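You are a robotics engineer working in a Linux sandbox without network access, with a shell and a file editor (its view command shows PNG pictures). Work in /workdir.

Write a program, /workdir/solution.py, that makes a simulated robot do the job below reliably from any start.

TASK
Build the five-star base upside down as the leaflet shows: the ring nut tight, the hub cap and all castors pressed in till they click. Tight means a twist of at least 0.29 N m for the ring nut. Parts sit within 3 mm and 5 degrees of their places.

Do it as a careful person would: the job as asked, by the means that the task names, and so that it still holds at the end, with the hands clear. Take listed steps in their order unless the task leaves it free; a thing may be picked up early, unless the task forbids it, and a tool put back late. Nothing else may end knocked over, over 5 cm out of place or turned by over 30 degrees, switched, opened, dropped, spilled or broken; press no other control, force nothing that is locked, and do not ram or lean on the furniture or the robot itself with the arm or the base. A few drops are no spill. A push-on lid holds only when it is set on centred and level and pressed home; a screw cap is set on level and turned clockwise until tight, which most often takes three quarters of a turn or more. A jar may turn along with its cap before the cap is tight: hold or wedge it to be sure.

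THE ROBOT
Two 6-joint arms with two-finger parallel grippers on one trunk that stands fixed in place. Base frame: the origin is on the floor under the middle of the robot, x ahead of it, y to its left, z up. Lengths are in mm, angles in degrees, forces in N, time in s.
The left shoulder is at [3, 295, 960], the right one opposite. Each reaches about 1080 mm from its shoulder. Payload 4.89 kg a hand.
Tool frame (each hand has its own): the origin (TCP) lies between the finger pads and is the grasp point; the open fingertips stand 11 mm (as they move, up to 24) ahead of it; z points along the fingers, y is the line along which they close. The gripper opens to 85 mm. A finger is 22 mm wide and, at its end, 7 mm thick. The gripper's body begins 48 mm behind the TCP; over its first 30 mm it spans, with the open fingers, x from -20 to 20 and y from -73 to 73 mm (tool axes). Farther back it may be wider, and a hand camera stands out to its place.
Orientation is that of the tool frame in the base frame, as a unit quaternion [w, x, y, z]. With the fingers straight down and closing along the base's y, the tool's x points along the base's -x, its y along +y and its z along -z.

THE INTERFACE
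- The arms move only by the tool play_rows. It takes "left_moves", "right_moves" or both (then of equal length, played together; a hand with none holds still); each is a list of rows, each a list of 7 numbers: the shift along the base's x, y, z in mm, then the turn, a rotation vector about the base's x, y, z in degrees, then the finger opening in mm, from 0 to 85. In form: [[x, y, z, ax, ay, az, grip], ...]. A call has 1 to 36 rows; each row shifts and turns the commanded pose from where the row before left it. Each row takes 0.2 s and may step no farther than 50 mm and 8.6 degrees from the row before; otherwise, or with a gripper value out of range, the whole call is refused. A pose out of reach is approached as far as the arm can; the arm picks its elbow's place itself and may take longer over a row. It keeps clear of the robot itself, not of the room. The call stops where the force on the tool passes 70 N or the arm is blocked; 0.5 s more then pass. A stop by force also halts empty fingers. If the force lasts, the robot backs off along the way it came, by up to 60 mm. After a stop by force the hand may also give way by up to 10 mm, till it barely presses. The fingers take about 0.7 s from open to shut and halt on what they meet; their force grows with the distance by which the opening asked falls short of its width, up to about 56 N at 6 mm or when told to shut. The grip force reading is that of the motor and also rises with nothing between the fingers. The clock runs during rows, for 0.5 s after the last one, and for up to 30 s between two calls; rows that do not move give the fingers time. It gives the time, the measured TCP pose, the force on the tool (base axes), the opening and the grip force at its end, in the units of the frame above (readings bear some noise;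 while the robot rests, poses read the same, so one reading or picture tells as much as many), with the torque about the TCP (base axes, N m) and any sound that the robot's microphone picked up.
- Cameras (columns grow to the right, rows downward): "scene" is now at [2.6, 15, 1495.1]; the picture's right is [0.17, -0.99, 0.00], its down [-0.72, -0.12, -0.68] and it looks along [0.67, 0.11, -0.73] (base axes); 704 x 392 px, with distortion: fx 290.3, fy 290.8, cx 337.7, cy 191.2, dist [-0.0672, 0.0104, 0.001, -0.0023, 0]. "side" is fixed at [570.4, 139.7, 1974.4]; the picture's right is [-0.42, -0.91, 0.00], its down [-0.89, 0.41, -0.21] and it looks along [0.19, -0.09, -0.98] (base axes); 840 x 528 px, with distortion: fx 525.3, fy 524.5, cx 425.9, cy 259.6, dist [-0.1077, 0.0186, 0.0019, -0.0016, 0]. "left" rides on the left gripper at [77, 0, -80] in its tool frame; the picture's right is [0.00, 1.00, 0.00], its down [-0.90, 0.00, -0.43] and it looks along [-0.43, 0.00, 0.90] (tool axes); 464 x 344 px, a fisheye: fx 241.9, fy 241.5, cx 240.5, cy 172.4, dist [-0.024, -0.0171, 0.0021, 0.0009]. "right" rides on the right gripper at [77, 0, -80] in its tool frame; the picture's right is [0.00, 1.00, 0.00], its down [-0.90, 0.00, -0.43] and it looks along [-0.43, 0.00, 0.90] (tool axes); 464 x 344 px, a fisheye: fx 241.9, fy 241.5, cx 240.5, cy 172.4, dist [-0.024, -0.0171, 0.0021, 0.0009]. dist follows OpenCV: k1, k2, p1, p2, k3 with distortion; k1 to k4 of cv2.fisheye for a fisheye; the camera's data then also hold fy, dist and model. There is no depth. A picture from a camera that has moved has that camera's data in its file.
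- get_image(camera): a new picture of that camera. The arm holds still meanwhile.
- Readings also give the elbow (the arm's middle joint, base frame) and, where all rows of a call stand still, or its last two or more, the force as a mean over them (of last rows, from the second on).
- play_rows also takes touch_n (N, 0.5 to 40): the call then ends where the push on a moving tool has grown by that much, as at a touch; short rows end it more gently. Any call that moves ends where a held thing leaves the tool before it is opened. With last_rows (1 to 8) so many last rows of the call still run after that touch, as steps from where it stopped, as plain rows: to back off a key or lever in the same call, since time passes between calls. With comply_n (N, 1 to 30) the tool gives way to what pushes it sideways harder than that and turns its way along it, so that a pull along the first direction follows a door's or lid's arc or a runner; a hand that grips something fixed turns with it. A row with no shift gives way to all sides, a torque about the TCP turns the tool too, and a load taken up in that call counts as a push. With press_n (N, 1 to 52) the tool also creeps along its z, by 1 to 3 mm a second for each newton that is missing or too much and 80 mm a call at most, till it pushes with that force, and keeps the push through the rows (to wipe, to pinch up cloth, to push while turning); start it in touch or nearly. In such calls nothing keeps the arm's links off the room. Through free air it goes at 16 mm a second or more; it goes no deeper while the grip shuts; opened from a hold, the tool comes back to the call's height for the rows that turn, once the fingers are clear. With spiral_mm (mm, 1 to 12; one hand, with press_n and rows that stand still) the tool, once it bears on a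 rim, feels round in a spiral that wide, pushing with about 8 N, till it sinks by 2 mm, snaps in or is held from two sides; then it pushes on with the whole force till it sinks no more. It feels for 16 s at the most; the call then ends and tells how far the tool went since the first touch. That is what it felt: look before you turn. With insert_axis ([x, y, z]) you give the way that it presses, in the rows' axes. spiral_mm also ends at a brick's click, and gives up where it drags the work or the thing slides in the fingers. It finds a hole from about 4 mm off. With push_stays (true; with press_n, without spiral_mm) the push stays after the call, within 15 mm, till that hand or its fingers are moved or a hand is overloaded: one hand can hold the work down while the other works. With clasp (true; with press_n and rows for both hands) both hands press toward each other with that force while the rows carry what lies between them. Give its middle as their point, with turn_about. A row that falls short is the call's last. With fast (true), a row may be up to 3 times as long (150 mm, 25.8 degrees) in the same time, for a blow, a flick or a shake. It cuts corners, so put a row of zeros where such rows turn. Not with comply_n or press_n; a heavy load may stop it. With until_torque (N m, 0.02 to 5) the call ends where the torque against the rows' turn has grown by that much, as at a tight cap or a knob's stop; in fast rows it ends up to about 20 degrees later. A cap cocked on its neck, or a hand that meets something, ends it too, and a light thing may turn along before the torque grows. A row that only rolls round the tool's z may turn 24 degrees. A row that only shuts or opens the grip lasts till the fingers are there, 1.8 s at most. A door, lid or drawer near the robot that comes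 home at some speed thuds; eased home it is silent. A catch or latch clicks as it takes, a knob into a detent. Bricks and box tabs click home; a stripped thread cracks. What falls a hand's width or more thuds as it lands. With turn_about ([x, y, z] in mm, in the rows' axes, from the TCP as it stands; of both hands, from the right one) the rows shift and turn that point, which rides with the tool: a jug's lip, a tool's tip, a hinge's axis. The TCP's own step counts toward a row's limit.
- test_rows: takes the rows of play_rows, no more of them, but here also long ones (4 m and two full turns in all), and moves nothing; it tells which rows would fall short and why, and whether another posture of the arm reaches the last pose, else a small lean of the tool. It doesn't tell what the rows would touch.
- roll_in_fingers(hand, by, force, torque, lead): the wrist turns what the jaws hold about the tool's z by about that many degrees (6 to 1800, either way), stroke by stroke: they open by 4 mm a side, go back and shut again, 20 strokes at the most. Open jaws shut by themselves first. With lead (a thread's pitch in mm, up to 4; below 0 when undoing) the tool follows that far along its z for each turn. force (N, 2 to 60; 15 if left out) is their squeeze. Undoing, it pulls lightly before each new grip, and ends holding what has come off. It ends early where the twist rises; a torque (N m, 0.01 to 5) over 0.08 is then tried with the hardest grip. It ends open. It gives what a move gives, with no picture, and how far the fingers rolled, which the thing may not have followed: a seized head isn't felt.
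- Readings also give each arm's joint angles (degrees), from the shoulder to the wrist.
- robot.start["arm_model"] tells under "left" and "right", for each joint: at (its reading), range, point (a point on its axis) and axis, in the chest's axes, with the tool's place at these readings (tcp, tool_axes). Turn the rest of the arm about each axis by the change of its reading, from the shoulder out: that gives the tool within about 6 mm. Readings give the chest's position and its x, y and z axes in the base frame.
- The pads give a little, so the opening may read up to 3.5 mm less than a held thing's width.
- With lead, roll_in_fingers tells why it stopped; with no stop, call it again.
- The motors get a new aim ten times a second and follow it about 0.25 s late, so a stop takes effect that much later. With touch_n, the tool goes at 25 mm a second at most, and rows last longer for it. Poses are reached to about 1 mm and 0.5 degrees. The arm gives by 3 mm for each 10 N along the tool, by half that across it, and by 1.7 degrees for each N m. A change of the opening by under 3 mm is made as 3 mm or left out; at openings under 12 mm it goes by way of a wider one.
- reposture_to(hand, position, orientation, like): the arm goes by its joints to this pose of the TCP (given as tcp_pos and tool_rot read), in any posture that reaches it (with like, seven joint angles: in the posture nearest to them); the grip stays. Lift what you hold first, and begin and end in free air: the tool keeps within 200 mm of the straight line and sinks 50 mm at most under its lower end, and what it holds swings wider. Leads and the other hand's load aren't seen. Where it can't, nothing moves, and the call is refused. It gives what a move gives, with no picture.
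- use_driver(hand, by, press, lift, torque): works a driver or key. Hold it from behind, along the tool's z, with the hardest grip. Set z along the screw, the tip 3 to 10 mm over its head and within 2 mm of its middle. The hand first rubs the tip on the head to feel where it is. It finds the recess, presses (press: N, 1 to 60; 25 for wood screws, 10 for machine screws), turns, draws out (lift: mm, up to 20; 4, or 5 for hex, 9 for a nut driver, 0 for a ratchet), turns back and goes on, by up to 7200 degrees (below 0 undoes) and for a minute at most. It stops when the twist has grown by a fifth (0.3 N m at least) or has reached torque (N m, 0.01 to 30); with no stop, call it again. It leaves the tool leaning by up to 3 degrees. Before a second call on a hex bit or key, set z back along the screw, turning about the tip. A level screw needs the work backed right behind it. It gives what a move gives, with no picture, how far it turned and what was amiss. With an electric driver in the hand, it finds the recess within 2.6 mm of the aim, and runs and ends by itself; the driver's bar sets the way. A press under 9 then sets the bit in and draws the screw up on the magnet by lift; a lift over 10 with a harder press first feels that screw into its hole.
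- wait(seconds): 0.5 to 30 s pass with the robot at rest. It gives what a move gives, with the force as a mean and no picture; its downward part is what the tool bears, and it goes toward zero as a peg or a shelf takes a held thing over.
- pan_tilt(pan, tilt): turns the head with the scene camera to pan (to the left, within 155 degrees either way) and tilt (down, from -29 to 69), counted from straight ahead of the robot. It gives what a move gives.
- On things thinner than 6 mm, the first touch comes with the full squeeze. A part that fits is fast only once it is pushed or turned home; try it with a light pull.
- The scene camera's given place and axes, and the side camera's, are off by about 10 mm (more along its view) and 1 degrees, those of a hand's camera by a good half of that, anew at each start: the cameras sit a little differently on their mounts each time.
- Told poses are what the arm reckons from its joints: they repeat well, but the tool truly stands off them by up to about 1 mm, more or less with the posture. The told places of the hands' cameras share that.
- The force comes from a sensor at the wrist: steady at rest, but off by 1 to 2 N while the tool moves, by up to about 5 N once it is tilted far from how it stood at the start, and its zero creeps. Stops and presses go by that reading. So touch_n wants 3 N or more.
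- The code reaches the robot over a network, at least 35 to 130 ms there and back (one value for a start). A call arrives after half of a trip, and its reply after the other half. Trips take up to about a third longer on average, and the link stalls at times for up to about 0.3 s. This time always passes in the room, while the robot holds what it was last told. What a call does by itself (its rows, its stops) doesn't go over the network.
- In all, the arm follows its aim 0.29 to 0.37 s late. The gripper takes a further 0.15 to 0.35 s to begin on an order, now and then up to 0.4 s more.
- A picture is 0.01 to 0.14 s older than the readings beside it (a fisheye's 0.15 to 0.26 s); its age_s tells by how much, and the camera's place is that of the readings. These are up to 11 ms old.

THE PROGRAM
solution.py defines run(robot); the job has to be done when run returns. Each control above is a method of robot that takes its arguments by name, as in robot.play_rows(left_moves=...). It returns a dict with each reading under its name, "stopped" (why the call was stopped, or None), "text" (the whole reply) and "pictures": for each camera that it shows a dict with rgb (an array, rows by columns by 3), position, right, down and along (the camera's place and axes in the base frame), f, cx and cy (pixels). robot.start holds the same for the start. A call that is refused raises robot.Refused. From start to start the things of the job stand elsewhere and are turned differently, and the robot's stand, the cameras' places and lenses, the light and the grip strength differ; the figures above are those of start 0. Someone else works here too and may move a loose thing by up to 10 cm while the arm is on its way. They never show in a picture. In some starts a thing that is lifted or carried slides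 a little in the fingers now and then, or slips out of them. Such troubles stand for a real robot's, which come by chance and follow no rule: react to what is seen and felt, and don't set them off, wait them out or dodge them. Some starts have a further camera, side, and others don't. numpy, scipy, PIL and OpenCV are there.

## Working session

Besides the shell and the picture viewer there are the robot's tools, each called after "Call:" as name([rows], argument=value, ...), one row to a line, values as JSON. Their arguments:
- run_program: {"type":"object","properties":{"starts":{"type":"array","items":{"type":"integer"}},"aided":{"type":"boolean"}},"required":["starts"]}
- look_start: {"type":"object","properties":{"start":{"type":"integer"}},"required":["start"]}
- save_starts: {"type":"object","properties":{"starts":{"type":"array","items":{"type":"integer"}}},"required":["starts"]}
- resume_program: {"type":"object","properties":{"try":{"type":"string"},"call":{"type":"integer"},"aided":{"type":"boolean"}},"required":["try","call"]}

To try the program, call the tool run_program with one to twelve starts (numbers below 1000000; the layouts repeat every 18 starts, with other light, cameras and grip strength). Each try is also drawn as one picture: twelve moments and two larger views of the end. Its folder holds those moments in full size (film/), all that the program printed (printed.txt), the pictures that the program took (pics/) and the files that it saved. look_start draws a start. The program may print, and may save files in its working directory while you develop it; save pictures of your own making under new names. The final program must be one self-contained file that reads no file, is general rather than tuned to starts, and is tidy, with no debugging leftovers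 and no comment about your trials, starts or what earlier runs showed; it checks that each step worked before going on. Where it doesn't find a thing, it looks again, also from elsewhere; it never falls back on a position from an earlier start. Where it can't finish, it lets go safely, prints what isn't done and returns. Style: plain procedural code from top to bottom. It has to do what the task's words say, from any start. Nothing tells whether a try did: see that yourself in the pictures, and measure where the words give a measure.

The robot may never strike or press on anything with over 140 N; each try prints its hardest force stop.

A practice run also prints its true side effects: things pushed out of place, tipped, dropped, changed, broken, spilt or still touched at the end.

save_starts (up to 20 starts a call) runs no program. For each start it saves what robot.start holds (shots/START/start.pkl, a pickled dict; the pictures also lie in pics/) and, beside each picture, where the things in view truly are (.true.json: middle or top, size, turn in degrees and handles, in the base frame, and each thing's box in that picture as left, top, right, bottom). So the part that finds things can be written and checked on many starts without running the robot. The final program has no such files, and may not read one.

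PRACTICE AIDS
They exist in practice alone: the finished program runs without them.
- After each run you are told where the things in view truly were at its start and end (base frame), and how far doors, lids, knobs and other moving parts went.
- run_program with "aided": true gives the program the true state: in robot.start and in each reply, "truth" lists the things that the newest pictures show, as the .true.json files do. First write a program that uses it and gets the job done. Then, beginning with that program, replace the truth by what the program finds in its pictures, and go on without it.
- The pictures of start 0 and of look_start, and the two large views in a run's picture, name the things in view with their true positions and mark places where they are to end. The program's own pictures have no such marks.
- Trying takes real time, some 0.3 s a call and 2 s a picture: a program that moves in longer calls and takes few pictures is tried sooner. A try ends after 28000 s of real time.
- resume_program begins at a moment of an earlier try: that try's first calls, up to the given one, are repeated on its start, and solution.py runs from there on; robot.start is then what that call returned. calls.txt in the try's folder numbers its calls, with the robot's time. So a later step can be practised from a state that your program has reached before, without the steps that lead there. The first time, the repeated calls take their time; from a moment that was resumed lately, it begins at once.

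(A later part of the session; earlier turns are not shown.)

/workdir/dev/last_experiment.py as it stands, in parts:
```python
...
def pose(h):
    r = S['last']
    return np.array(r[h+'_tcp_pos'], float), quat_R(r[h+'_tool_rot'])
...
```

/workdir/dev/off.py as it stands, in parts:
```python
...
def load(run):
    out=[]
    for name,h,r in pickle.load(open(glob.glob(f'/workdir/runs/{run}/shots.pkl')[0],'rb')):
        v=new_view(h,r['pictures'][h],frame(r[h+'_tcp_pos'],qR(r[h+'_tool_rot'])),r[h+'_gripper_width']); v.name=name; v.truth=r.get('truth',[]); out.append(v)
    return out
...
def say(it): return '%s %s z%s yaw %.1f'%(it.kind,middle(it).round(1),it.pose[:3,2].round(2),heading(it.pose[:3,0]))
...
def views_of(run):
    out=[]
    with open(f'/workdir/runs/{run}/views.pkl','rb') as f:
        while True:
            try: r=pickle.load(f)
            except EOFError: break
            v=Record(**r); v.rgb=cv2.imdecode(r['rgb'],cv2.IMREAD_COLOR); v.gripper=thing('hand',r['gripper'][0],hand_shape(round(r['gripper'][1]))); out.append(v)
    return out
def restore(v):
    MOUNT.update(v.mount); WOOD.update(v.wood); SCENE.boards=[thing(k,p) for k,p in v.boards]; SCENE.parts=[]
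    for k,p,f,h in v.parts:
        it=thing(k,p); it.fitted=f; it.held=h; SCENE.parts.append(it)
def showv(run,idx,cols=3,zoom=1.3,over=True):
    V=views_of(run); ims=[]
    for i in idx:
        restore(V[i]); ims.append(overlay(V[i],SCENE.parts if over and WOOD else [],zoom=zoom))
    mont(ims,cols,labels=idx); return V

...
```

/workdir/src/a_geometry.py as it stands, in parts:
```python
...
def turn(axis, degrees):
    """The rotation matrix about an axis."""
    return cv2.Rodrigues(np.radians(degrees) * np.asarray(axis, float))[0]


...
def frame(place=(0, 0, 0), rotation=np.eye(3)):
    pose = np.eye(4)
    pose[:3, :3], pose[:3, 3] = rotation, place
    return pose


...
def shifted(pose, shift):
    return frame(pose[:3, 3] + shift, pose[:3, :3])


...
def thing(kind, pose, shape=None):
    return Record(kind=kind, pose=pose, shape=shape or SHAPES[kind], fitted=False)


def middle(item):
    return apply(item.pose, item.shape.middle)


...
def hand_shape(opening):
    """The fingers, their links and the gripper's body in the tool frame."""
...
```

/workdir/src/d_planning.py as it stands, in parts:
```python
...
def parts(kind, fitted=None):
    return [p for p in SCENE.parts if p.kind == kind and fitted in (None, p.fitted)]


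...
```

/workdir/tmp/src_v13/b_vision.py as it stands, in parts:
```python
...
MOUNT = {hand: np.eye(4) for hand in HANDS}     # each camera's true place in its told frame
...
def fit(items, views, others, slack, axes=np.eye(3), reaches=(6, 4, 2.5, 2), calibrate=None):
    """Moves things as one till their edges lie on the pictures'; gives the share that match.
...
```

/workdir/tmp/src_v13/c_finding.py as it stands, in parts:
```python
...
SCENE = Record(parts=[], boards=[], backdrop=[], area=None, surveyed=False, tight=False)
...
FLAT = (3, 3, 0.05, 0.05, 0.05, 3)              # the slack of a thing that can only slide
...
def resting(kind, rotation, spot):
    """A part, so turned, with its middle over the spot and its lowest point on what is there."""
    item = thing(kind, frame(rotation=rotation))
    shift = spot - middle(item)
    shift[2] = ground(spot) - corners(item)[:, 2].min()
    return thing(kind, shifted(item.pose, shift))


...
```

Call:
run_program(starts=[30,31,32])

```text
start 30: the program ran to its end; ended at 234 s after 115 calls; force stops 0; side effects: none; picture: runs/015_start30/film.png
truly, at the start (base frame, mm): star base hub middle [901.0, 237.0, 777.0], turned -67.0 degrees; star base leg middle [774.0, 836.0, 764.0], turned 0.0 degrees; castor bush middle [676.0, 62.0, 753.0], turned -50.0 degrees; star base leg middle [774.0, 774.0, 764.0], turned 0.0 degrees; castor bush middle [741.0, -26.0, 762.0], turned -69.0 degrees; star base leg middle [774.0, 712.0, 764.0], turned 0.0 degrees; castor bush middle [694.0, -73.0, 762.0], turned 25.0 degrees; star base leg middle [774.0, 650.0, 764.0], turned 0.0 degrees; castor bush middle [645.0, -298.0, 750.0], turned -64.0 degrees; star base leg middle [774.0, 588.0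, 764.0], turned 0.0 degrees; castor bush middle [827.0, -264.0, 762.0], turned -115.0 degrees; clamp plate middle [985.0, 794.0, 758.0], turned -90.0 degrees; soft tread castor middle [790.0, 16.0, 768.0], turned 103.0 degrees; soft tread castor middle [755.0, -107.0, 771.0], turned -21.0 degrees; soft tread castor middle [881.0, -241.0, 771.0], turned 149.0 degrees; soft tread castor middle [920.0, 29.0, 764.0], turned -37.0 degrees
truly, at the end (base frame, mm): star base hub middle [800.0, 291.0, 777.0], turned -84.0 degrees; star base leg middle [774.0, 836.0, 764.0], turned 0.0 degrees; castor bush middle [676.0, 62.0, 753.0], turned -50.0 degrees; star base leg middle [774.0, 774.0, 764.0], turned 0.0 degrees; castor bush middle [741.0, -26.0, 762.0], turned -69.0 degrees; star base leg middle [774.0, 712.0, 764.0], turned 0.0 degrees; castor bush middle [694.0, -73.0, 762.0], turned 25.0 degrees; star base leg middle [774.0, 650.0, 764.0], turned 0.0 degrees; castor bush middle [645.0, -298.0, 750.0], turned -64.0 degrees; star base leg middle [934.0, 305.0, 755.0], turned 6.0 degrees; castor bush middle [827.0, -264.0, 762.0], turned -115.0 degrees; clamp plate middle [985.0, 794.0, 758.0], turned -90.0 degrees; soft tread castor middle [790.0, 16.0, 768.0], turned 103.0 degrees; soft tread castor middle [755.0, -107.0, 771.0], turned -21.0 degrees; soft tread castor middle [881.0, -241.0, 771.0], turned 149.0 degrees; soft tread castor middle [920.0, 29.0, 764.0], turned -37.0 degrees
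Not done: fitting 4 leg(s) and the steps after it.
t 234.1

start 31: the program ran to its end; ended at 242 s after 115 calls; force stops 0; side effects: none; picture: runs/015_start31/film.png
truly, at the start (base frame, mm): star base hub middle [869.0, 142.0, 777.0], turned -92.0 degrees; star base leg middle [739.0, 730.0, 764.0], turned 0.0 degrees; castor bush middle [670.0, -151.0, 762.0], turned 55.0 degrees; star base leg middle [739.0, 668.0, 764.0], turned 0.0 degrees; castor bush middle [815.0, -112.0, 762.0], turned -83.0 degrees; star base leg middle [739.0, 606.0, 764.0], turned 0.0 degrees; castor bush middle [734.0, -109.0, 762.0], turned 66.0 degrees; star base leg middle [739.0, 544.0, 764.0], turned 0.0 degrees; castor bush middle [675.0, -310.0, 762.0], turned 85.0 degrees; star base leg middle [739.0, 482.0, 764.0], turned 0.0 degrees; castor bush middle [621.0, -345.0, 753.0], turned 57.0 degrees; clamp plate middle [950.0, 688.0, 758.0], turned -90.0 degrees; soft tread castor middle [612.0, -93.0, 762.0], turned -110.0 degrees; soft tread castor middle [724.0, -221.0, 771.0], turned -81.0 degrees; soft tread castor middle [854.0, -392.0, 771.0], turned -35.0 degrees; soft tread castor middle [946.0, -75.0, 762.0], turned 82.0 degrees
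truly, at the end (base frame, mm): star base hub middle [767.0, 166.0, 777.0], turned -78.0 degrees; star base leg middle [739.0, 730.0, 764.0], turned 0.0 degrees; castor bush middle [670.0, -151.0, 762.0], turned 55.0 degrees; star base leg middle [739.0, 668.0, 764.0], turned 0.0 degrees; castor bush middle [815.0, -112.0, 762.0], turned -83.0 degrees; star base leg middle [739.0, 606.0, 764.0], turned 0.0 degrees; castor bush middle [734.0, -109.0, 762.0], turned 66.0 degrees; star base leg middle [739.0, 544.0, 764.0], turned 0.0 degrees; castor bush middle [675.0, -310.0, 762.0], turned 85.0 degrees; star base leg middle [898.0, 195.0, 755.0], turned 13.0 degrees; castor bush middle [621.0, -345.0, 753.0], turned 57.0 degrees; clamp plate middle [950.0, 688.0, 758.0], turned -90.0 degrees; soft tread castor middle [600.0, -95.0, 762.0], turned -125.0 degrees; soft tread castor middle [724.0, -221.0, 771.0], turned -81.0 degrees; soft tread castor middle [854.0, -392.0, 771.0], turned -35.0 degrees; soft tread castor middle [946.0, -75.0, 762.0], turned 82.0 degrees
Not done: fitting 4 leg(s) and the steps after it.
t 241.8

start 32: the program ran to its end; ended at 77 s after 52 calls; force stops 0; side effects: none; picture: runs/015_start32/film.png
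truly, at the start (base frame, mm): star base hub middle [920.0, 256.0, 777.0], turned -56.0 degrees; star base leg middle [774.0, 836.0, 764.0], turned 0.0 degrees; castor bush middle [651.0, 10.0, 753.0], turned 140.0 degrees; star base leg middle [774.0, 774.0, 764.0], turned 0.0 degrees; castor bush middle [678.0, 65.0, 753.0], turned -56.0 degrees; star base leg middle [774.0, 712.0, 764.0], turned 0.0 degrees; castor bush middle [657.0, -120.0, 753.0], turned -64.0 degrees; star base leg middle [774.0, 650.0, 764.0], turned 0.0 degrees; castor bush middle [752.0, -298.0, 762.0], turned -32.0 degrees; star base leg middle [774.0, 588.0, 764.0], turned 0.0 degrees; castor bush middle [905.0, -277.0, 762.0], turned 157.0 degrees; clamp plate middle [985.0, 794.0, 758.0], turned -90.0 degrees; soft tread castor middle [779.0, -70.0, 771.0], turned -177.0 degrees; soft tread castor middle [745.0, -133.0, 771.0], turned 152.0 degrees; soft tread castor middle [834.0, -301.0, 771.0], turned -23.0 degrees; soft tread castor middle [961.0, -8.0, 767.0], turned 3.0 degrees
truly, at the end (base frame, mm): star base hub middle [920.0, 256.0, 777.0], turned -56.0 degrees; star base leg middle [774.0, 836.0, 764.0], turned 0.0 degrees; castor bush middle [651.0, 10.0, 753.0], turned 140.0 degrees; star base leg middle [774.0, 774.0, 764.0], turned 0.0 degrees; castor bush middle [678.0, 65.0, 753.0], turned -56.0 degrees; star base leg middle [774.0, 712.0, 764.0], turned 0.0 degrees; castor bush middle [657.0, -120.0, 753.0], turned -64.0 degrees; star base leg middle [774.0, 650.0, 764.0], turned 0.0 degrees; castor bush middle [752.0, -298.0, 762.0], turned -32.0 degrees; star base leg middle [774.0, 588.0, 764.0], turned 0.0 degrees; castor bush middle [905.0, -277.0,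 762.0], turned 157.0 degrees; clamp plate middle [985.0, 794.0, 758.0], turned -90.0 degrees; soft tread castor middle [779.0, -70.0, 771.0], turned -177.0 degrees; soft tread castor middle [745.0, -133.0, 771.0], turned 152.0 degrees; soft tread castor middle [834.0, -301.0, 771.0], turned -23.0 degrees; soft tread castor middle [961.0, -8.0, 767.0], turned 3.0 degrees
 occurred:

Traceback (most recent call last):
  File "solution.py", line 1852, in run
    try: plain_run(robot)
         ~~~~~~~~~^^^^^^^
  File "solution.py", line 1766, in run
    build()
    ~~~~~^^
  File "solution.py", line 1815, in build
    except RuntimeError: get_bearings()
                         ~~~~~~~~~~~~^^
  File "solution.py", line 1299, in get_bearings
    calibrate(hand, SCENE.parts[0], views)
    ~~~~~~~~~^^^^^^^^^^^^^^^^^^^^^^^^^^^^^
  File "solution.py", line 1286, in calibrate
    raise RuntimeError("the hub isn't seen clearly")
RuntimeError: the hub isn't seen clearly

t 76.4
```

```bash
cd /workdir; for s in 30 31 32; do echo == $s; grep -E "MISHAP|drag|roll [lr]|expected|inspect|choice|confirm|search|touch_" runs/015_start$s/log.txt | awk '$1>105' | grep -v "search 0 0\.[012]" | cut -c1-140 | tail -42; done
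```

```text
== 30
 108.6 inspect 0.86 leg [773.3 587.6 763.9] z[ 0. -0.  1.] yaw 0.1 moved [ 0.2 -0.8 -0. ] [0.  0.  0.2]
 108.6 roll left 19.725350888220746 124 leg [773.3 587.6 763.9] z[ 0. -0.  1.] yaw 0.1
 113.9    . l 5 touch_=5 [773.6 588.3 790. ] lean 0 roll -24 F [ 0.2 -0.3  0. ] Mz 0.02 w 40.5  
 123.4    . l 9 touch_=5 [744.4 121.5 774.4] lean 55 roll -2 F [ 0.2  1.  -1.3] Mz -0.03 w 27.5 the force on the tool changed by as much 
 125.7 expected leg [754.8 139.9 756.1] z[-0.5  -0.87  0.  ] yaw -29.8
 131.6 inspect 0.74 leg [747.7 130.1 753.7] z[-0.49 -0.87 -0.05] yaw -29.2 moved [ -7.7 -10.7  -2.1] [ 2.2 -1.5  0.6]
 131.6 roll left 1.718818440788815 88 leg [747.7 130.1 753.7] z[-0.49 -0.87 -0.05] yaw -29.2
 136.6    . l 5 touch_=5 [747.  129.4 780.6] lean 3 roll -16 F [-0.1  0.2 -0.1] Mz 0.01 w 40.5  
 144.7    . l 9 touch_=5 [742.9 120.9 776. ] lean 55 roll -2 F [-0.3  1.1  0.9] Mz -0.01 w 29.9 the force on the tool changed by as much 
 147.4 expected leg [754.1 139.7 755. ] z[-0. -0. -1.] yaw -30.1
 153.4 inspect 0.68 leg [742.4 122.9 752.9] z[ 0.    0.01 -1.  ] yaw -30.8 moved [-11.2 -15.9  -2.2] [ 0.4 -0.3 -0.7]
 153.4 choice left 21.4 False 106 leg [742.4 122.9 752.9] z[ 0.    0.01 -1.  ] yaw -30.8
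 160.4 inspect 0.72 leg [742.2 122.3 754.9] z[ 0. -0. -1.] yaw -30.9 moved [ 0.  -0.4  2.2] [-0.4  0.3 -0.1]
 160.4 choice left 21.4 False 106 leg [742.2 122.3 754.9] z[ 0. -0. -1.] yaw -30.9
 166.6    . l 4 touch_=5 [742.1 122.2 781.2] lean 0 roll -18 F [-0.4 -0.2  0.6] Mz 0.02 w 40.1  
 175.1    . l 9 touch_=5 [850.5 162.6 775.9] lean 56 roll -9 F [0.2 0.  0.8] Mz -0.08 w 27.5 the force on the tool changed by as much 
 177.4 choice left 10.7 False 88 leg [850.7 141.  756.1] z[ 0. -1. -0.] yaw 0.2
 185.0 inspect 0.73 leg [852.3 151.6 754.1] z[ 0.01 -1.    0.03] yaw 0.8 moved [ 1.4  9.5 -2.7] [-1.5 -0.3  0.6]
 185.0 choice left 10.7 False 88 leg [852.3 151.6 754.1] z[ 0.01 -1.    0.03] yaw 0.8
 191.3    . l 5 touch_=5 [852.2 152.6 780.6] lean 2 roll 10 F [ 0.3 -0.1 -0.3] Mz 0.02 w 39.4  
 199.3    . l 9 touch_=5 [850.7 162.2 772.3] lean 55 roll -10 F [1.8 0.1 0.4] Mz -0.06 w 29.9 the force on the tool changed by as much 
 201.6 choice left 0.0 True 0 leg [850.8 140.2 755. ] z[-0. -0.  1.] yaw -0.1
 208.3 inspect 0.89 leg [848.6 153.  754.9] z[-0. -0.  1.] yaw 0.1 moved [-2.2 12.3 -0. ] [ 0.  -0.   0.3]
 208.3 choice left 0.0 True 0 leg [848.6 153.  754.9] z[-0. -0.  1.] yaw 0.1
 212.8    . l 7 touch_=5 [836.3 153.1 773.3] lean 0 roll 10 F [0.  0.1 0. ] Mz 0.02 w 39.1  
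 224.1    . l 11 touch_=5 [920.8 303.9 773.3] lean 0 roll 5 F [-0.1 -0.5  1.3] Mz 0.01 w 27.9 the force on the tool changed by as much 
 228.9 confirm 0.92 moved [-0.4 -0.4 -0.5] [-0.   0.   0.1]
== 31
 108.7 inspect 0.85 leg [737.8 482.3 763.9] z[ 0. -0.  1.] yaw 0.1 moved [ 0.  -0.6 -0. ] [-0.   0.   0.2]
 108.7 roll left 19.716297027938978 124 leg [737.8 482.3 763.9] z[ 0. -0.  1.] yaw 0.1
 114.3    . l 5 touch_=5 [737.3 482.4 790.6] lean 0 roll -17 F [ 0.8 -0.2 -0.1] Mz 0.0 w 40.4  
 124.2    . l 9 touch_=5 [860.5  41.5 772.4] lean 55 roll 5 F [-0.8 -0.6  0.7] Mz 0.02 w 27.6 the force on the tool changed by as much 
 126.6 expected leg [861.1  19.5 756.1] z[-0.  1.  0.] yaw 0.2
 132.9 inspect 0.79 leg [861.7  35.6 753.7] z[ 0.    1.   -0.02] yaw -0.1 moved [ 0.5 16.7 -3.2] [-1.  -0.7 -0.3]
 132.9 roll left 1.8779987614954723 70 leg [861.7  35.6 753.7] z[ 0.    1.   -0.02] yaw -0.1
 138.7    . l 5 touch_=5 [861.3  35.9 780.5] lean 1 roll 17 F [ 0.7 -0.3  0.4] Mz -0.02 w 40.4  
 147.0    . l 9 touch_=5 [860.6  41.8 775.4] lean 55 roll 6 F [-0.8 -1.2  0.4] Mz 0.09 w 30.0 the force on the tool changed by as much 
 149.4 expected leg [860.8  19.8 755. ] z[ 0.  0. -1.] yaw 0.1
 155.6 inspect 0.71 leg [861.4  38.  752.3] z[ 0.   -0.01 -1.  ] yaw -0.6 moved [ 0.5 19.5 -3. ] [-0.4 -0.2 -0.7]
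 155.6 choice left 21.7 False 106 leg [861.4  38.  752.3] z[ 0.   -0.01 -1.  ] yaw -0.6
 163.8 inspect 0.75 leg [861.6  38.5 753.4] z[ 0.01  0.04 -1.  ] yaw -0.5 moved [ 0.1 -0.3  0.5] [ 2.9 -0.4  0.1]
 163.8 choice left 21.8 False 106 leg [861.6  38.5 753.4] z[ 0.01  0.04 -1.  ] yaw -0.5
 170.6    . l 4 touch_=5 [860.6  37.1 779.7] lean 3 roll 17 F [ 0.1 -0.3  0.3] Mz -0.03 w 40.4  
 178.7    . l 9 touch_=5 [703.  -11.9 776.2] lean 55 roll 14 F [2.3 0.6 0.4] Mz 0.25 w 27.6 the force on the tool changed by as much 
 181.1 choice left 10.7 False 70 leg [714.5   6.4 756.1] z[ 0.5   0.86 -0.  ] yaw -30.1
 189.3 inspect 0.73 leg [706.5  -7.  756.1] z[ 0.5   0.87 -0.  ] yaw -29.7 moved [ -8.3 -14.2  -0. ] [-0.   0.   0.4]
 189.3 choice left 10.7 False 70 leg [706.5  -7.  756.1] z[ 0.5   0.87 -0.  ] yaw -29.7
 196.6    . l 5 touch_=5 [706.6  -6.8 782.4] lean 0 roll -6 F [-0.1 -0.5  0.1] Mz 0.01 w 40.0  
 205.1    . l 9 touch_=5 [703.6 -12.1 773.6] lean 55 roll 15 F [2.3 0.3 0.2] Mz 0.24 w 29.2 the force on the tool changed by as much 
 207.6 choice left 0.0 True 0 leg [714.6   6.2 755. ] z[0. 0. 1.] yaw -30.2
 214.4 inspect 0.85 leg [708.3  -3.9 754.9] z[-0.  0.  1.] yaw -30.2 moved [ -6.3 -10.2  -0. ] [-0.  -0.   0.1]
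 214.4 choice left 0.0 True 0 leg [708.3  -3.9 754.9] z[-0.  0.  1.] yaw -30.2
 219.1    . l 7 touch_=5 [697.6   1.8 773.6] lean 0 roll -7 F [ 0.5 -0.8  0.5] Mz -0.02 w 39.2  
 231.4    . l 11 touch_=5 [885.8 192.4 772.5] lean 0 roll 19 F [ 0.4 -0.6  0.2] Mz -0.03 w 28.0 the force on the tool changed by as much 
 236.3 confirm 0.89 moved [-0.  -0.4 -0.3] [0.  0.  0.4]
== 32
```

```bash
cd /workdir; grep -E "calib" runs/015_start32/log.txt; python3 - <<'E'
exec(open('dev/off.py').read())
showv('015_start32',[0,1,2,3,4,5,6,7,8,9,20,21],4,0.9)
E
```

```text
  36.1 calibrated right 4 0.33 hub [916.8 257.1 776.7] z[-0. -0.  1.] yaw 33.9 [-4.4  2.3  4. ] [-0.1  0.8  0.3]
  76.4 calibrated right 4 0.43 hub [908.1 258.6 776.7] z[ 0. -0.  1.] yaw 34.2 [-4.3  2.1 -2.9] [ 1.  -0.  -0.3]
    calibrate(hand, SCENE.parts[0], views)
  File "solution.py", line 1286, in calibrate
    calibrate(hand, SCENE.parts[0], views)
  File "solution.py", line 1286, in calibrate
```

View /workdir/tmp/v.png

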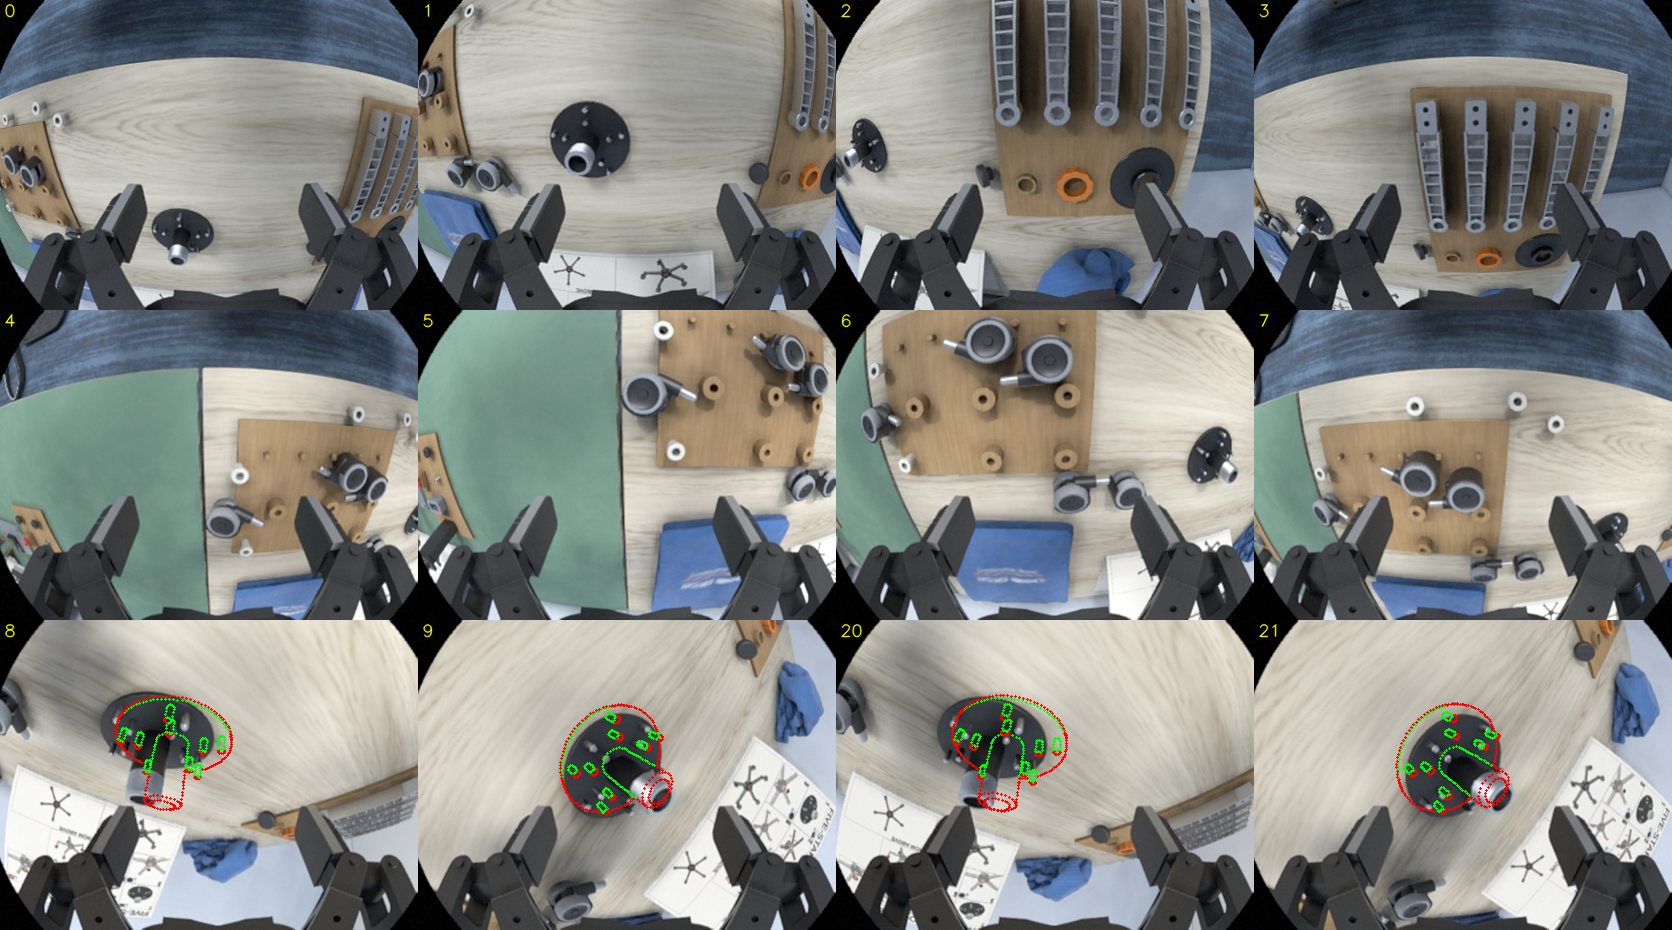

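```bash
cd /workdir; awk '$1>18 && $1<37' runs/015_start32/log.txt | cut -c1-260;  awk '$1>58 && $1<77' runs/015_start32/log.txt | cut -c1-260; python3 - <<'E'
exec(open('dev/off.py').read())
V=views_of('015_start32'); restore(V[9]); hub=thing('hub',frame((920,256,740),turn(Z,34)))
for i in (8,9,10,11,20,21,22,23,6):
    h=thing('hub',hub.pose.copy()); s=fit([h],[V[i]],[],(20,20,20,3,3,3),reaches=(20,14,10,6,4,2)); print(i,round(s,2),say(h),V[i].told[:3,3])
E
```

```text
  20.6    . r 9 [839.1 -59.8 950.9] lean 6 roll -16 F [ 0.2 -0.5 -0.1] Mz 0.0 w 85.3  
  20.6    view 6 right
  22.9    . r 7 [679.9 -48.7 957.6] lean 0 roll -20 F [ 0.4 -0.5 -0.6] Mz -0.01 w 85.3  
  22.9    view 7 right
  27.1    . r 10 [820.4 252.7 857.9] lean 36 roll 11 F [ 0.8 -1.3 -0.1] Mz 0.11 w 85.3  
  27.1    view 8 right
  30.1    . r 11 [847.5 234.1 864.9] lean 36 roll -78 F [ 1.  -1.  -0.4] Mz 0.11 w 85.3  
  30.1    view 9 right
  33.3    . r 12 [879.  179.8 857.6] lean 36 roll 16 F [ 1.1 -0.4 -0.7] Mz 0.06 w 85.3  
  33.3    view 10 right
  36.1    . r 10 [863.6 213.6 864. ] lean 36 roll 89 F [ 0.8 -1.2  0.3] Mz 0.09 w 85.3  
  36.1    view 11 right
  36.1 calibrated right 4 0.33 hub [916.8 257.1 776.7] z[-0. -0.  1.] yaw 33.9 [-4.4  2.3  4. ] [-0.1  0.8  0.3]
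  58.2    . r 7 [ 839.2 -168.   957.8] lean 0 roll -39 F [-0.3 -0.1 -0.8] Mz 0.0 w 85.3  
  58.2    view 17 right
  60.9    . r 9 [790.5  89.7 947. ] lean 12 roll -56 F [ 0.4 -0.3 -0.8] Mz 0.0 w 85.3  
  60.9    view 18 right
  63.0    . r 7 [648.1 112.8 958.2] lean 0 roll -62 F [ 0.3 -0.3 -0.6] Mz -0.01 w 85.3  
  63.0    view 19 right
  67.5    . r 11 [821.3 256.9 864.6] lean 30 roll 11 F [ 0.7 -0.8  0.1] Mz 0.08 w 85.3  
  67.5    view 20 right
  70.6    . r 11 [841.4 231.6 864.7] lean 36 roll -78 F [ 0.7 -0.9 -0.3] Mz 0.08 w 85.3  
  70.6    view 21 right
  73.6    . r 11 [879.9 183.3 864.8] lean 30 roll 16 F [ 0.6 -0.8 -0.6] Mz 0.06 w 85.3  
  73.6    view 22 right
  76.4    . r 10 [857.7 211.1 864.9] lean 36 roll 89 F [ 1.  -0.7 -0.7] Mz 0.06 w 85.3  
  76.4    view 23 right
  76.4 calibrated right 4 0.43 hub [908.1 258.6 776.7] z[ 0. -0.  1.] yaw 34.2 [-4.3  2.1 -2.9] [ 1.  -0.  -0.3]
  76.4 Traceback (most recent call last):
  76.4 end False hub [908.1 258.6 776.7] z[ 0. -0.  1.] yaw 34.2
8 0.82 hub [915.6 248.2 775.5] z[-0.01 -0.    1.  ] yaw 34.1 [742.3 176.1 878.2]
9 0.8 hub [913.3 259.9 779.6] z[-0.  0.  1.] yaw 33.8 [758.5 259.3 926.2]
10 0.82 hub [914.8 249.3 775.5] z[-0.01 -0.    1.  ] yaw 33.9 [798.4 106.4 878.9]
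11 0.8 hub [924.4 246.9 779.6] z[-0. -0.  1.] yaw 33.9 [868.8 118.3 922.3]
20 0.82 hub [915.2 248.4 776.1] z[-0.01 -0.    1.  ] yaw 33.6 [745.9 182.3 896.8]
21 0.8 hub [913.5 259.8 778.2] z[-0.  0.  1.] yaw 33.6 [752.6 257.1 925.4]
22 0.84 hub [914.9 249.1 776.5] z[-0.01 -0.    1.  ] yaw 33.5 [802.3 110.9 897.3]
23 0.79 hub [924.  246.8 780. ] z[-0.   -0.01  1.  ] yaw 33.9 [861.9 115.8 923.2]
6 0.83 hub [913.3 257.1 778.1] z[-0.01  0.    1.  ] yaw 33.3 [ 755.4  -63.1 1024. ]
```

```bash
cd /workdir; cat > tmp/w3.py <<'E'
exec(open('dev/off.py').read())
import re
def first_views(run,n):
    out=[]
    with open(f'/workdir/runs/{run}/views.pkl','rb') as f:
        while len(out)<n:
            try: r=pickle.load(f)
            except EOFError: break
            v=Record(**r); v.rgb=cv2.imdecode(r['rgb'],cv2.IMREAD_COLOR); v.gripper=thing('hand',r['gripper'][0],hand_shape(round(r['gripper'][1]))); out.append(v)
    return out
rng=np.random.default_rng(int(sys.argv[1]))
runs=sorted(r.split('/')[-2] for r in glob.glob('runs/01[1-5]*/views.pkl'))[int(sys.argv[1])::2]
slack = (10, 10, 0.1, 0.2, 0.2, 5)
SCH={'old':[(14,10,6,4)],'wide':[(26,22,18,14,10,6,4)],'two':[(26,20,14),(14,10,6,4)],'wider':[(36,28,20),(14,10,6,4)]}
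tot={k:[] for k in SCH}
for run in runs:
    if run[-2:] in ('24','26'): continue
    V=first_views(run,17)
    for hand,idx in (('right',range(8,12)),('left',range(12,16))):
        views=[V[i] for i in idx]
        if any(v.hand!=hand for v in views) or run.endswith('32') and hand=='left': continue
        restore(views[0]); hub0=SCENE.parts[0].pose.copy(); line=run+' '+hand
        for trial in range(2):
            M=frame(rng.normal(0,6,3),turn(rng.normal(0,.6,3),1)) if trial else np.eye(4); d=rng.normal(0,7,3)*(1,1,0)*trial
            for k,sch in SCH.items():
                MOUNT[hand]=M.copy(); hub=thing('hub',shifted(hub0,d))
                for r in sch: fit([hub],views,[],slack,reaches=r,calibrate=hand)
                rivals=[resting("hub", turn(Z, yaw), middle(hub)) for yaw in range(0, 72, 12)]
                hub.pose=max(rivals,key=lambda r: fit([r],views,[],FLAT,reaches=(4,))).pose
                s=fit([hub],views,[],slack,reaches=(5,4,3,2),calibrate=hand); tot[k].append(s); line+=' %.2f'%s
            line+=' |'
        print(line,MOUNT[hand][:3,3],flush=True)
print({k:int((np.array(v)<0.7).sum()) for k,v in tot.items()},len(tot['old']))
E
(timeout 570 python3 tmp/w3.py 0 > tmp/o1.txt 2>&1 & timeout 570 python3 tmp/w3.py 1 > tmp/o2.txt 2>&1; wait); cat tmp/o1.txt tmp/o2.txt
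```

```text
011_start16 right 0.83 0.83 0.83 0.83 | 0.83 0.83 0.83 0.83 | [-1.13 -6.63 -8.47]
011_start16 left 0.88 0.88 0.88 0.88 | 0.88 0.88 0.88 0.88 | [  2.54  -1.52 -10.54]
011_start19 right 0.85 0.85 0.85 0.85 | 0.85 0.85 0.85 0.85 | [ 4.25  0.8  -1.63]
011_start19 left 0.88 0.88 0.88 0.88 | 0.88 0.88 0.88 0.88 | [-5.24  1.38  6.94]
012_start18 right 0.84 0.84 0.84 0.84 | 0.84 0.84 0.84 0.84 | [-1.56 -9.83  9.54]
012_start18 left 0.86 0.86 0.86 0.86 | 0.86 0.86 0.86 0.86 | [1.22 0.66 0.63]
012_start22 right 0.82 0.82 0.82 0.82 | 0.82 0.82 0.82 0.82 | [ 3.48 -3.39 -1.26]
012_start22 left 0.87 0.87 0.87 0.87 | 0.87 0.87 0.87 0.87 | [-0.1  4.4  3.1]
013_start37 right 0.85 0.85 0.85 0.85 | 0.85 0.85 0.85 0.85 | [-0.92  8.66 -6.76]
013_start37 left 0.87 0.87 0.87 0.87 | 0.87 0.87 0.87 0.87 | [-2.14  3.63 -3.11]
014_start25 right 0.83 0.83 0.83 0.83 | 0.83 0.83 0.83 0.83 | [ 3.2   2.68 12.19]
014_start25 left 0.87 0.87 0.87 0.87 | 0.87 0.87 0.87 0.87 | [-0.39  0.21 -1.6 ]
014_start28 right 0.85 0.84 0.85 0.85 | 0.85 0.85 0.85 0.85 | [ 4.78 -3.29  7.08]
014_start28 left 0.87 0.87 0.87 0.87 | 0.18 0.87 0.87 0.87 | [ 2.86 -1.71  2.46]
015_start30 right 0.82 0.82 0.82 0.82 | 0.82 0.82 0.82 0.82 | [6.5  0.04 2.99]
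015_start30 left 0.87 0.87 0.87 0.87 | 0.87 0.87 0.87 0.87 | [ 0.05 -0.1   1.37]
015_start32 right 0.30 0.79 0.79 0.79 | 0.41 0.79 0.79 0.79 | [-0.43  6.27  8.27]
{'old': 3, 'wide': 0, 'two': 0, 'wider': 0} 34
011_start17 right 0.80 0.80 0.80 0.80 | 0.80 0.80 0.80 0.80 | [ 1.55 -0.71  6.62]
011_start17 left 0.88 0.88 0.88 0.88 | 0.88 0.88 0.88 0.88 | [ 0.06 -1.58 -5.35]
011_start21 right 0.82 0.82 0.82 0.82 | 0.82 0.82 0.82 0.82 | [-7.61  3.5   3.86]
011_start21 left 0.87 0.87 0.87 0.87 | 0.87 0.87 0.87 0.87 | [ 3.96 -2.33  6.14]
012_start20 right 0.84 0.84 0.84 0.84 | 0.84 0.84 0.84 0.84 | [-2.75 -3.5  -0.48]
012_start20 left 0.87 0.87 0.87 0.87 | 0.87 0.87 0.87 0.87 | [ 1.71 -2.46  9.27]
012_start23 right 0.85 0.85 0.85 0.85 | 0.85 0.85 0.85 0.85 | [1.34 1.56 3.87]
012_start23 left 0.87 0.87 0.87 0.87 | 0.87 0.87 0.87 0.87 | [ 4.61 -3.12 -3.18]
013_start39 right 0.82 0.82 0.82 0.82 | 0.82 0.82 0.82 0.82 | [ 0.11 -1.77 18.72]
013_start39 left 0.87 0.87 0.87 0.87 | 0.87 0.87 0.87 0.87 | [-1.36 -3.13 -7.54]
014_start27 right 0.82 0.82 0.82 0.82 | 0.18 0.82 0.82 0.82 | [ -0.48  -0.51 -14.7 ]
014_start27 left 0.86 0.86 0.86 0.86 | 0.86 0.86 0.86 0.86 | [-0.29 -3.48  4.32]
014_start29 right 0.83 0.83 0.83 0.83 | 0.83 0.83 0.83 0.83 | [-4.26  2.51 12.88]
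014_start29 left 0.87 0.87 0.87 0.87 | 0.87 0.87 0.87 0.87 | [-0.   -4.57  5.83]
015_start31 right 0.85 0.85 0.85 0.85 | 0.85 0.85 0.85 0.85 | [-1.05  1.58  9.22]
015_start31 left 0.87 0.87 0.87 0.87 | 0.87 0.87 0.87 0.87 | [ 2.13  3.99 -4.1 ]
{'old': 1, 'wide': 0, 'two': 0, 'wider': 0} 32
```

```bash
cd /workdir && ls src dev runs | head -100 && wc -l src/*.py && grep -n "reaches" src/*.py
```

```text
dev:
base0.py
build.py
cam0.py
dims.py
drops.py
e1.py
e2.py
e3.py
e4.py
e5.py
e6.py
head.py
last_experiment.py
lg.sh
mock.py
off.py
show.py

runs:
002_start1
003_start0
004_start0
005_start0
006_start0
007_start0
007_start1
007_start10
007_start11
007_start2
007_start3
007_start4
007_start5
007_start6
007_start7
007_start8
007_start9
008_start0
009_start0
010_start12
010_start13
010_start14
010_start15
011_start16
011_start17
011_start19
011_start21
012_start18
012_start20
012_start22
012_start23
013_start24
013_start26
013_start37
013_start39
014_start25
014_start27
014_start28
014_start29
015_start30
015_start31
015_start32
mock

src:
a_geometry.py
b_vision.py
c_finding.py
d_planning.py
e_moving.py
f_keeping.py
g_building.py
z_debug.py
  267 src/a_geometry.py
  168 src/b_vision.py
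  273 src/c_finding.py
  368 src/d_planning.py
  165 src/e_moving.py
  161 src/f_keeping.py
  356 src/g_building.py
   84 src/z_debug.py
 1842 total
src/b_vision.py:130:def fit(items, views, others, slack, axes=np.eye(3), reaches=(6, 4, 2.5, 2), calibrate=None):
src/b_vision.py:138:    for reach in reaches:
src/c_finding.py:44:    """A level grid of points that reaches half (along x, along y) to each side of the centre."""
src/c_finding.py:155:        rival, views, others, fit([rival], views, others, (4, 4, 3, 3, 3, 3), reaches=(5, 3, 2))))
src/c_finding.py:184:                edges = fit([item], views, others, (5, 5, 4, tilt, tilt, 8), reaches=(7, 4, 3, 2))
src/c_finding.py:216:        score = fit([level], views, others, FLAT, reaches=(4, 2.5, 2))
src/c_finding.py:217:        if score > 0.92 * fit([item], views, others, [1] * 6, reaches=(2,)):
src/f_keeping.py:27:    fit([hub], views, [], slack, reaches=(14, 10, 6, 4), calibrate=hand)
src/f_keeping.py:29:    hub.pose = max(rivals, key=lambda rival: fit([rival], views, [], FLAT, reaches=(4, 2))).pose
src/f_keeping.py:31:    score = fit([hub], views + more, [], slack, reaches=(5, 4, 3, 2, 2), calibrate=hand)
src/f_keeping.py:70:        score = fit(rival, views, loose + rival, FLAT, reaches=(8, 4, 2))
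src/g_building.py:147:        fit(stack, [view], SCENE.parts, np.divide(FLAT, 3), reaches=(3, 2))
src/g_building.py:171:    fit([item], views, on_table(), np.divide(FLAT, 3), reaches=(3, 2))
src/g_building.py:235:        score = fit([leg], views, on_table(), FLAT, reaches=(8, 4, 2))
```

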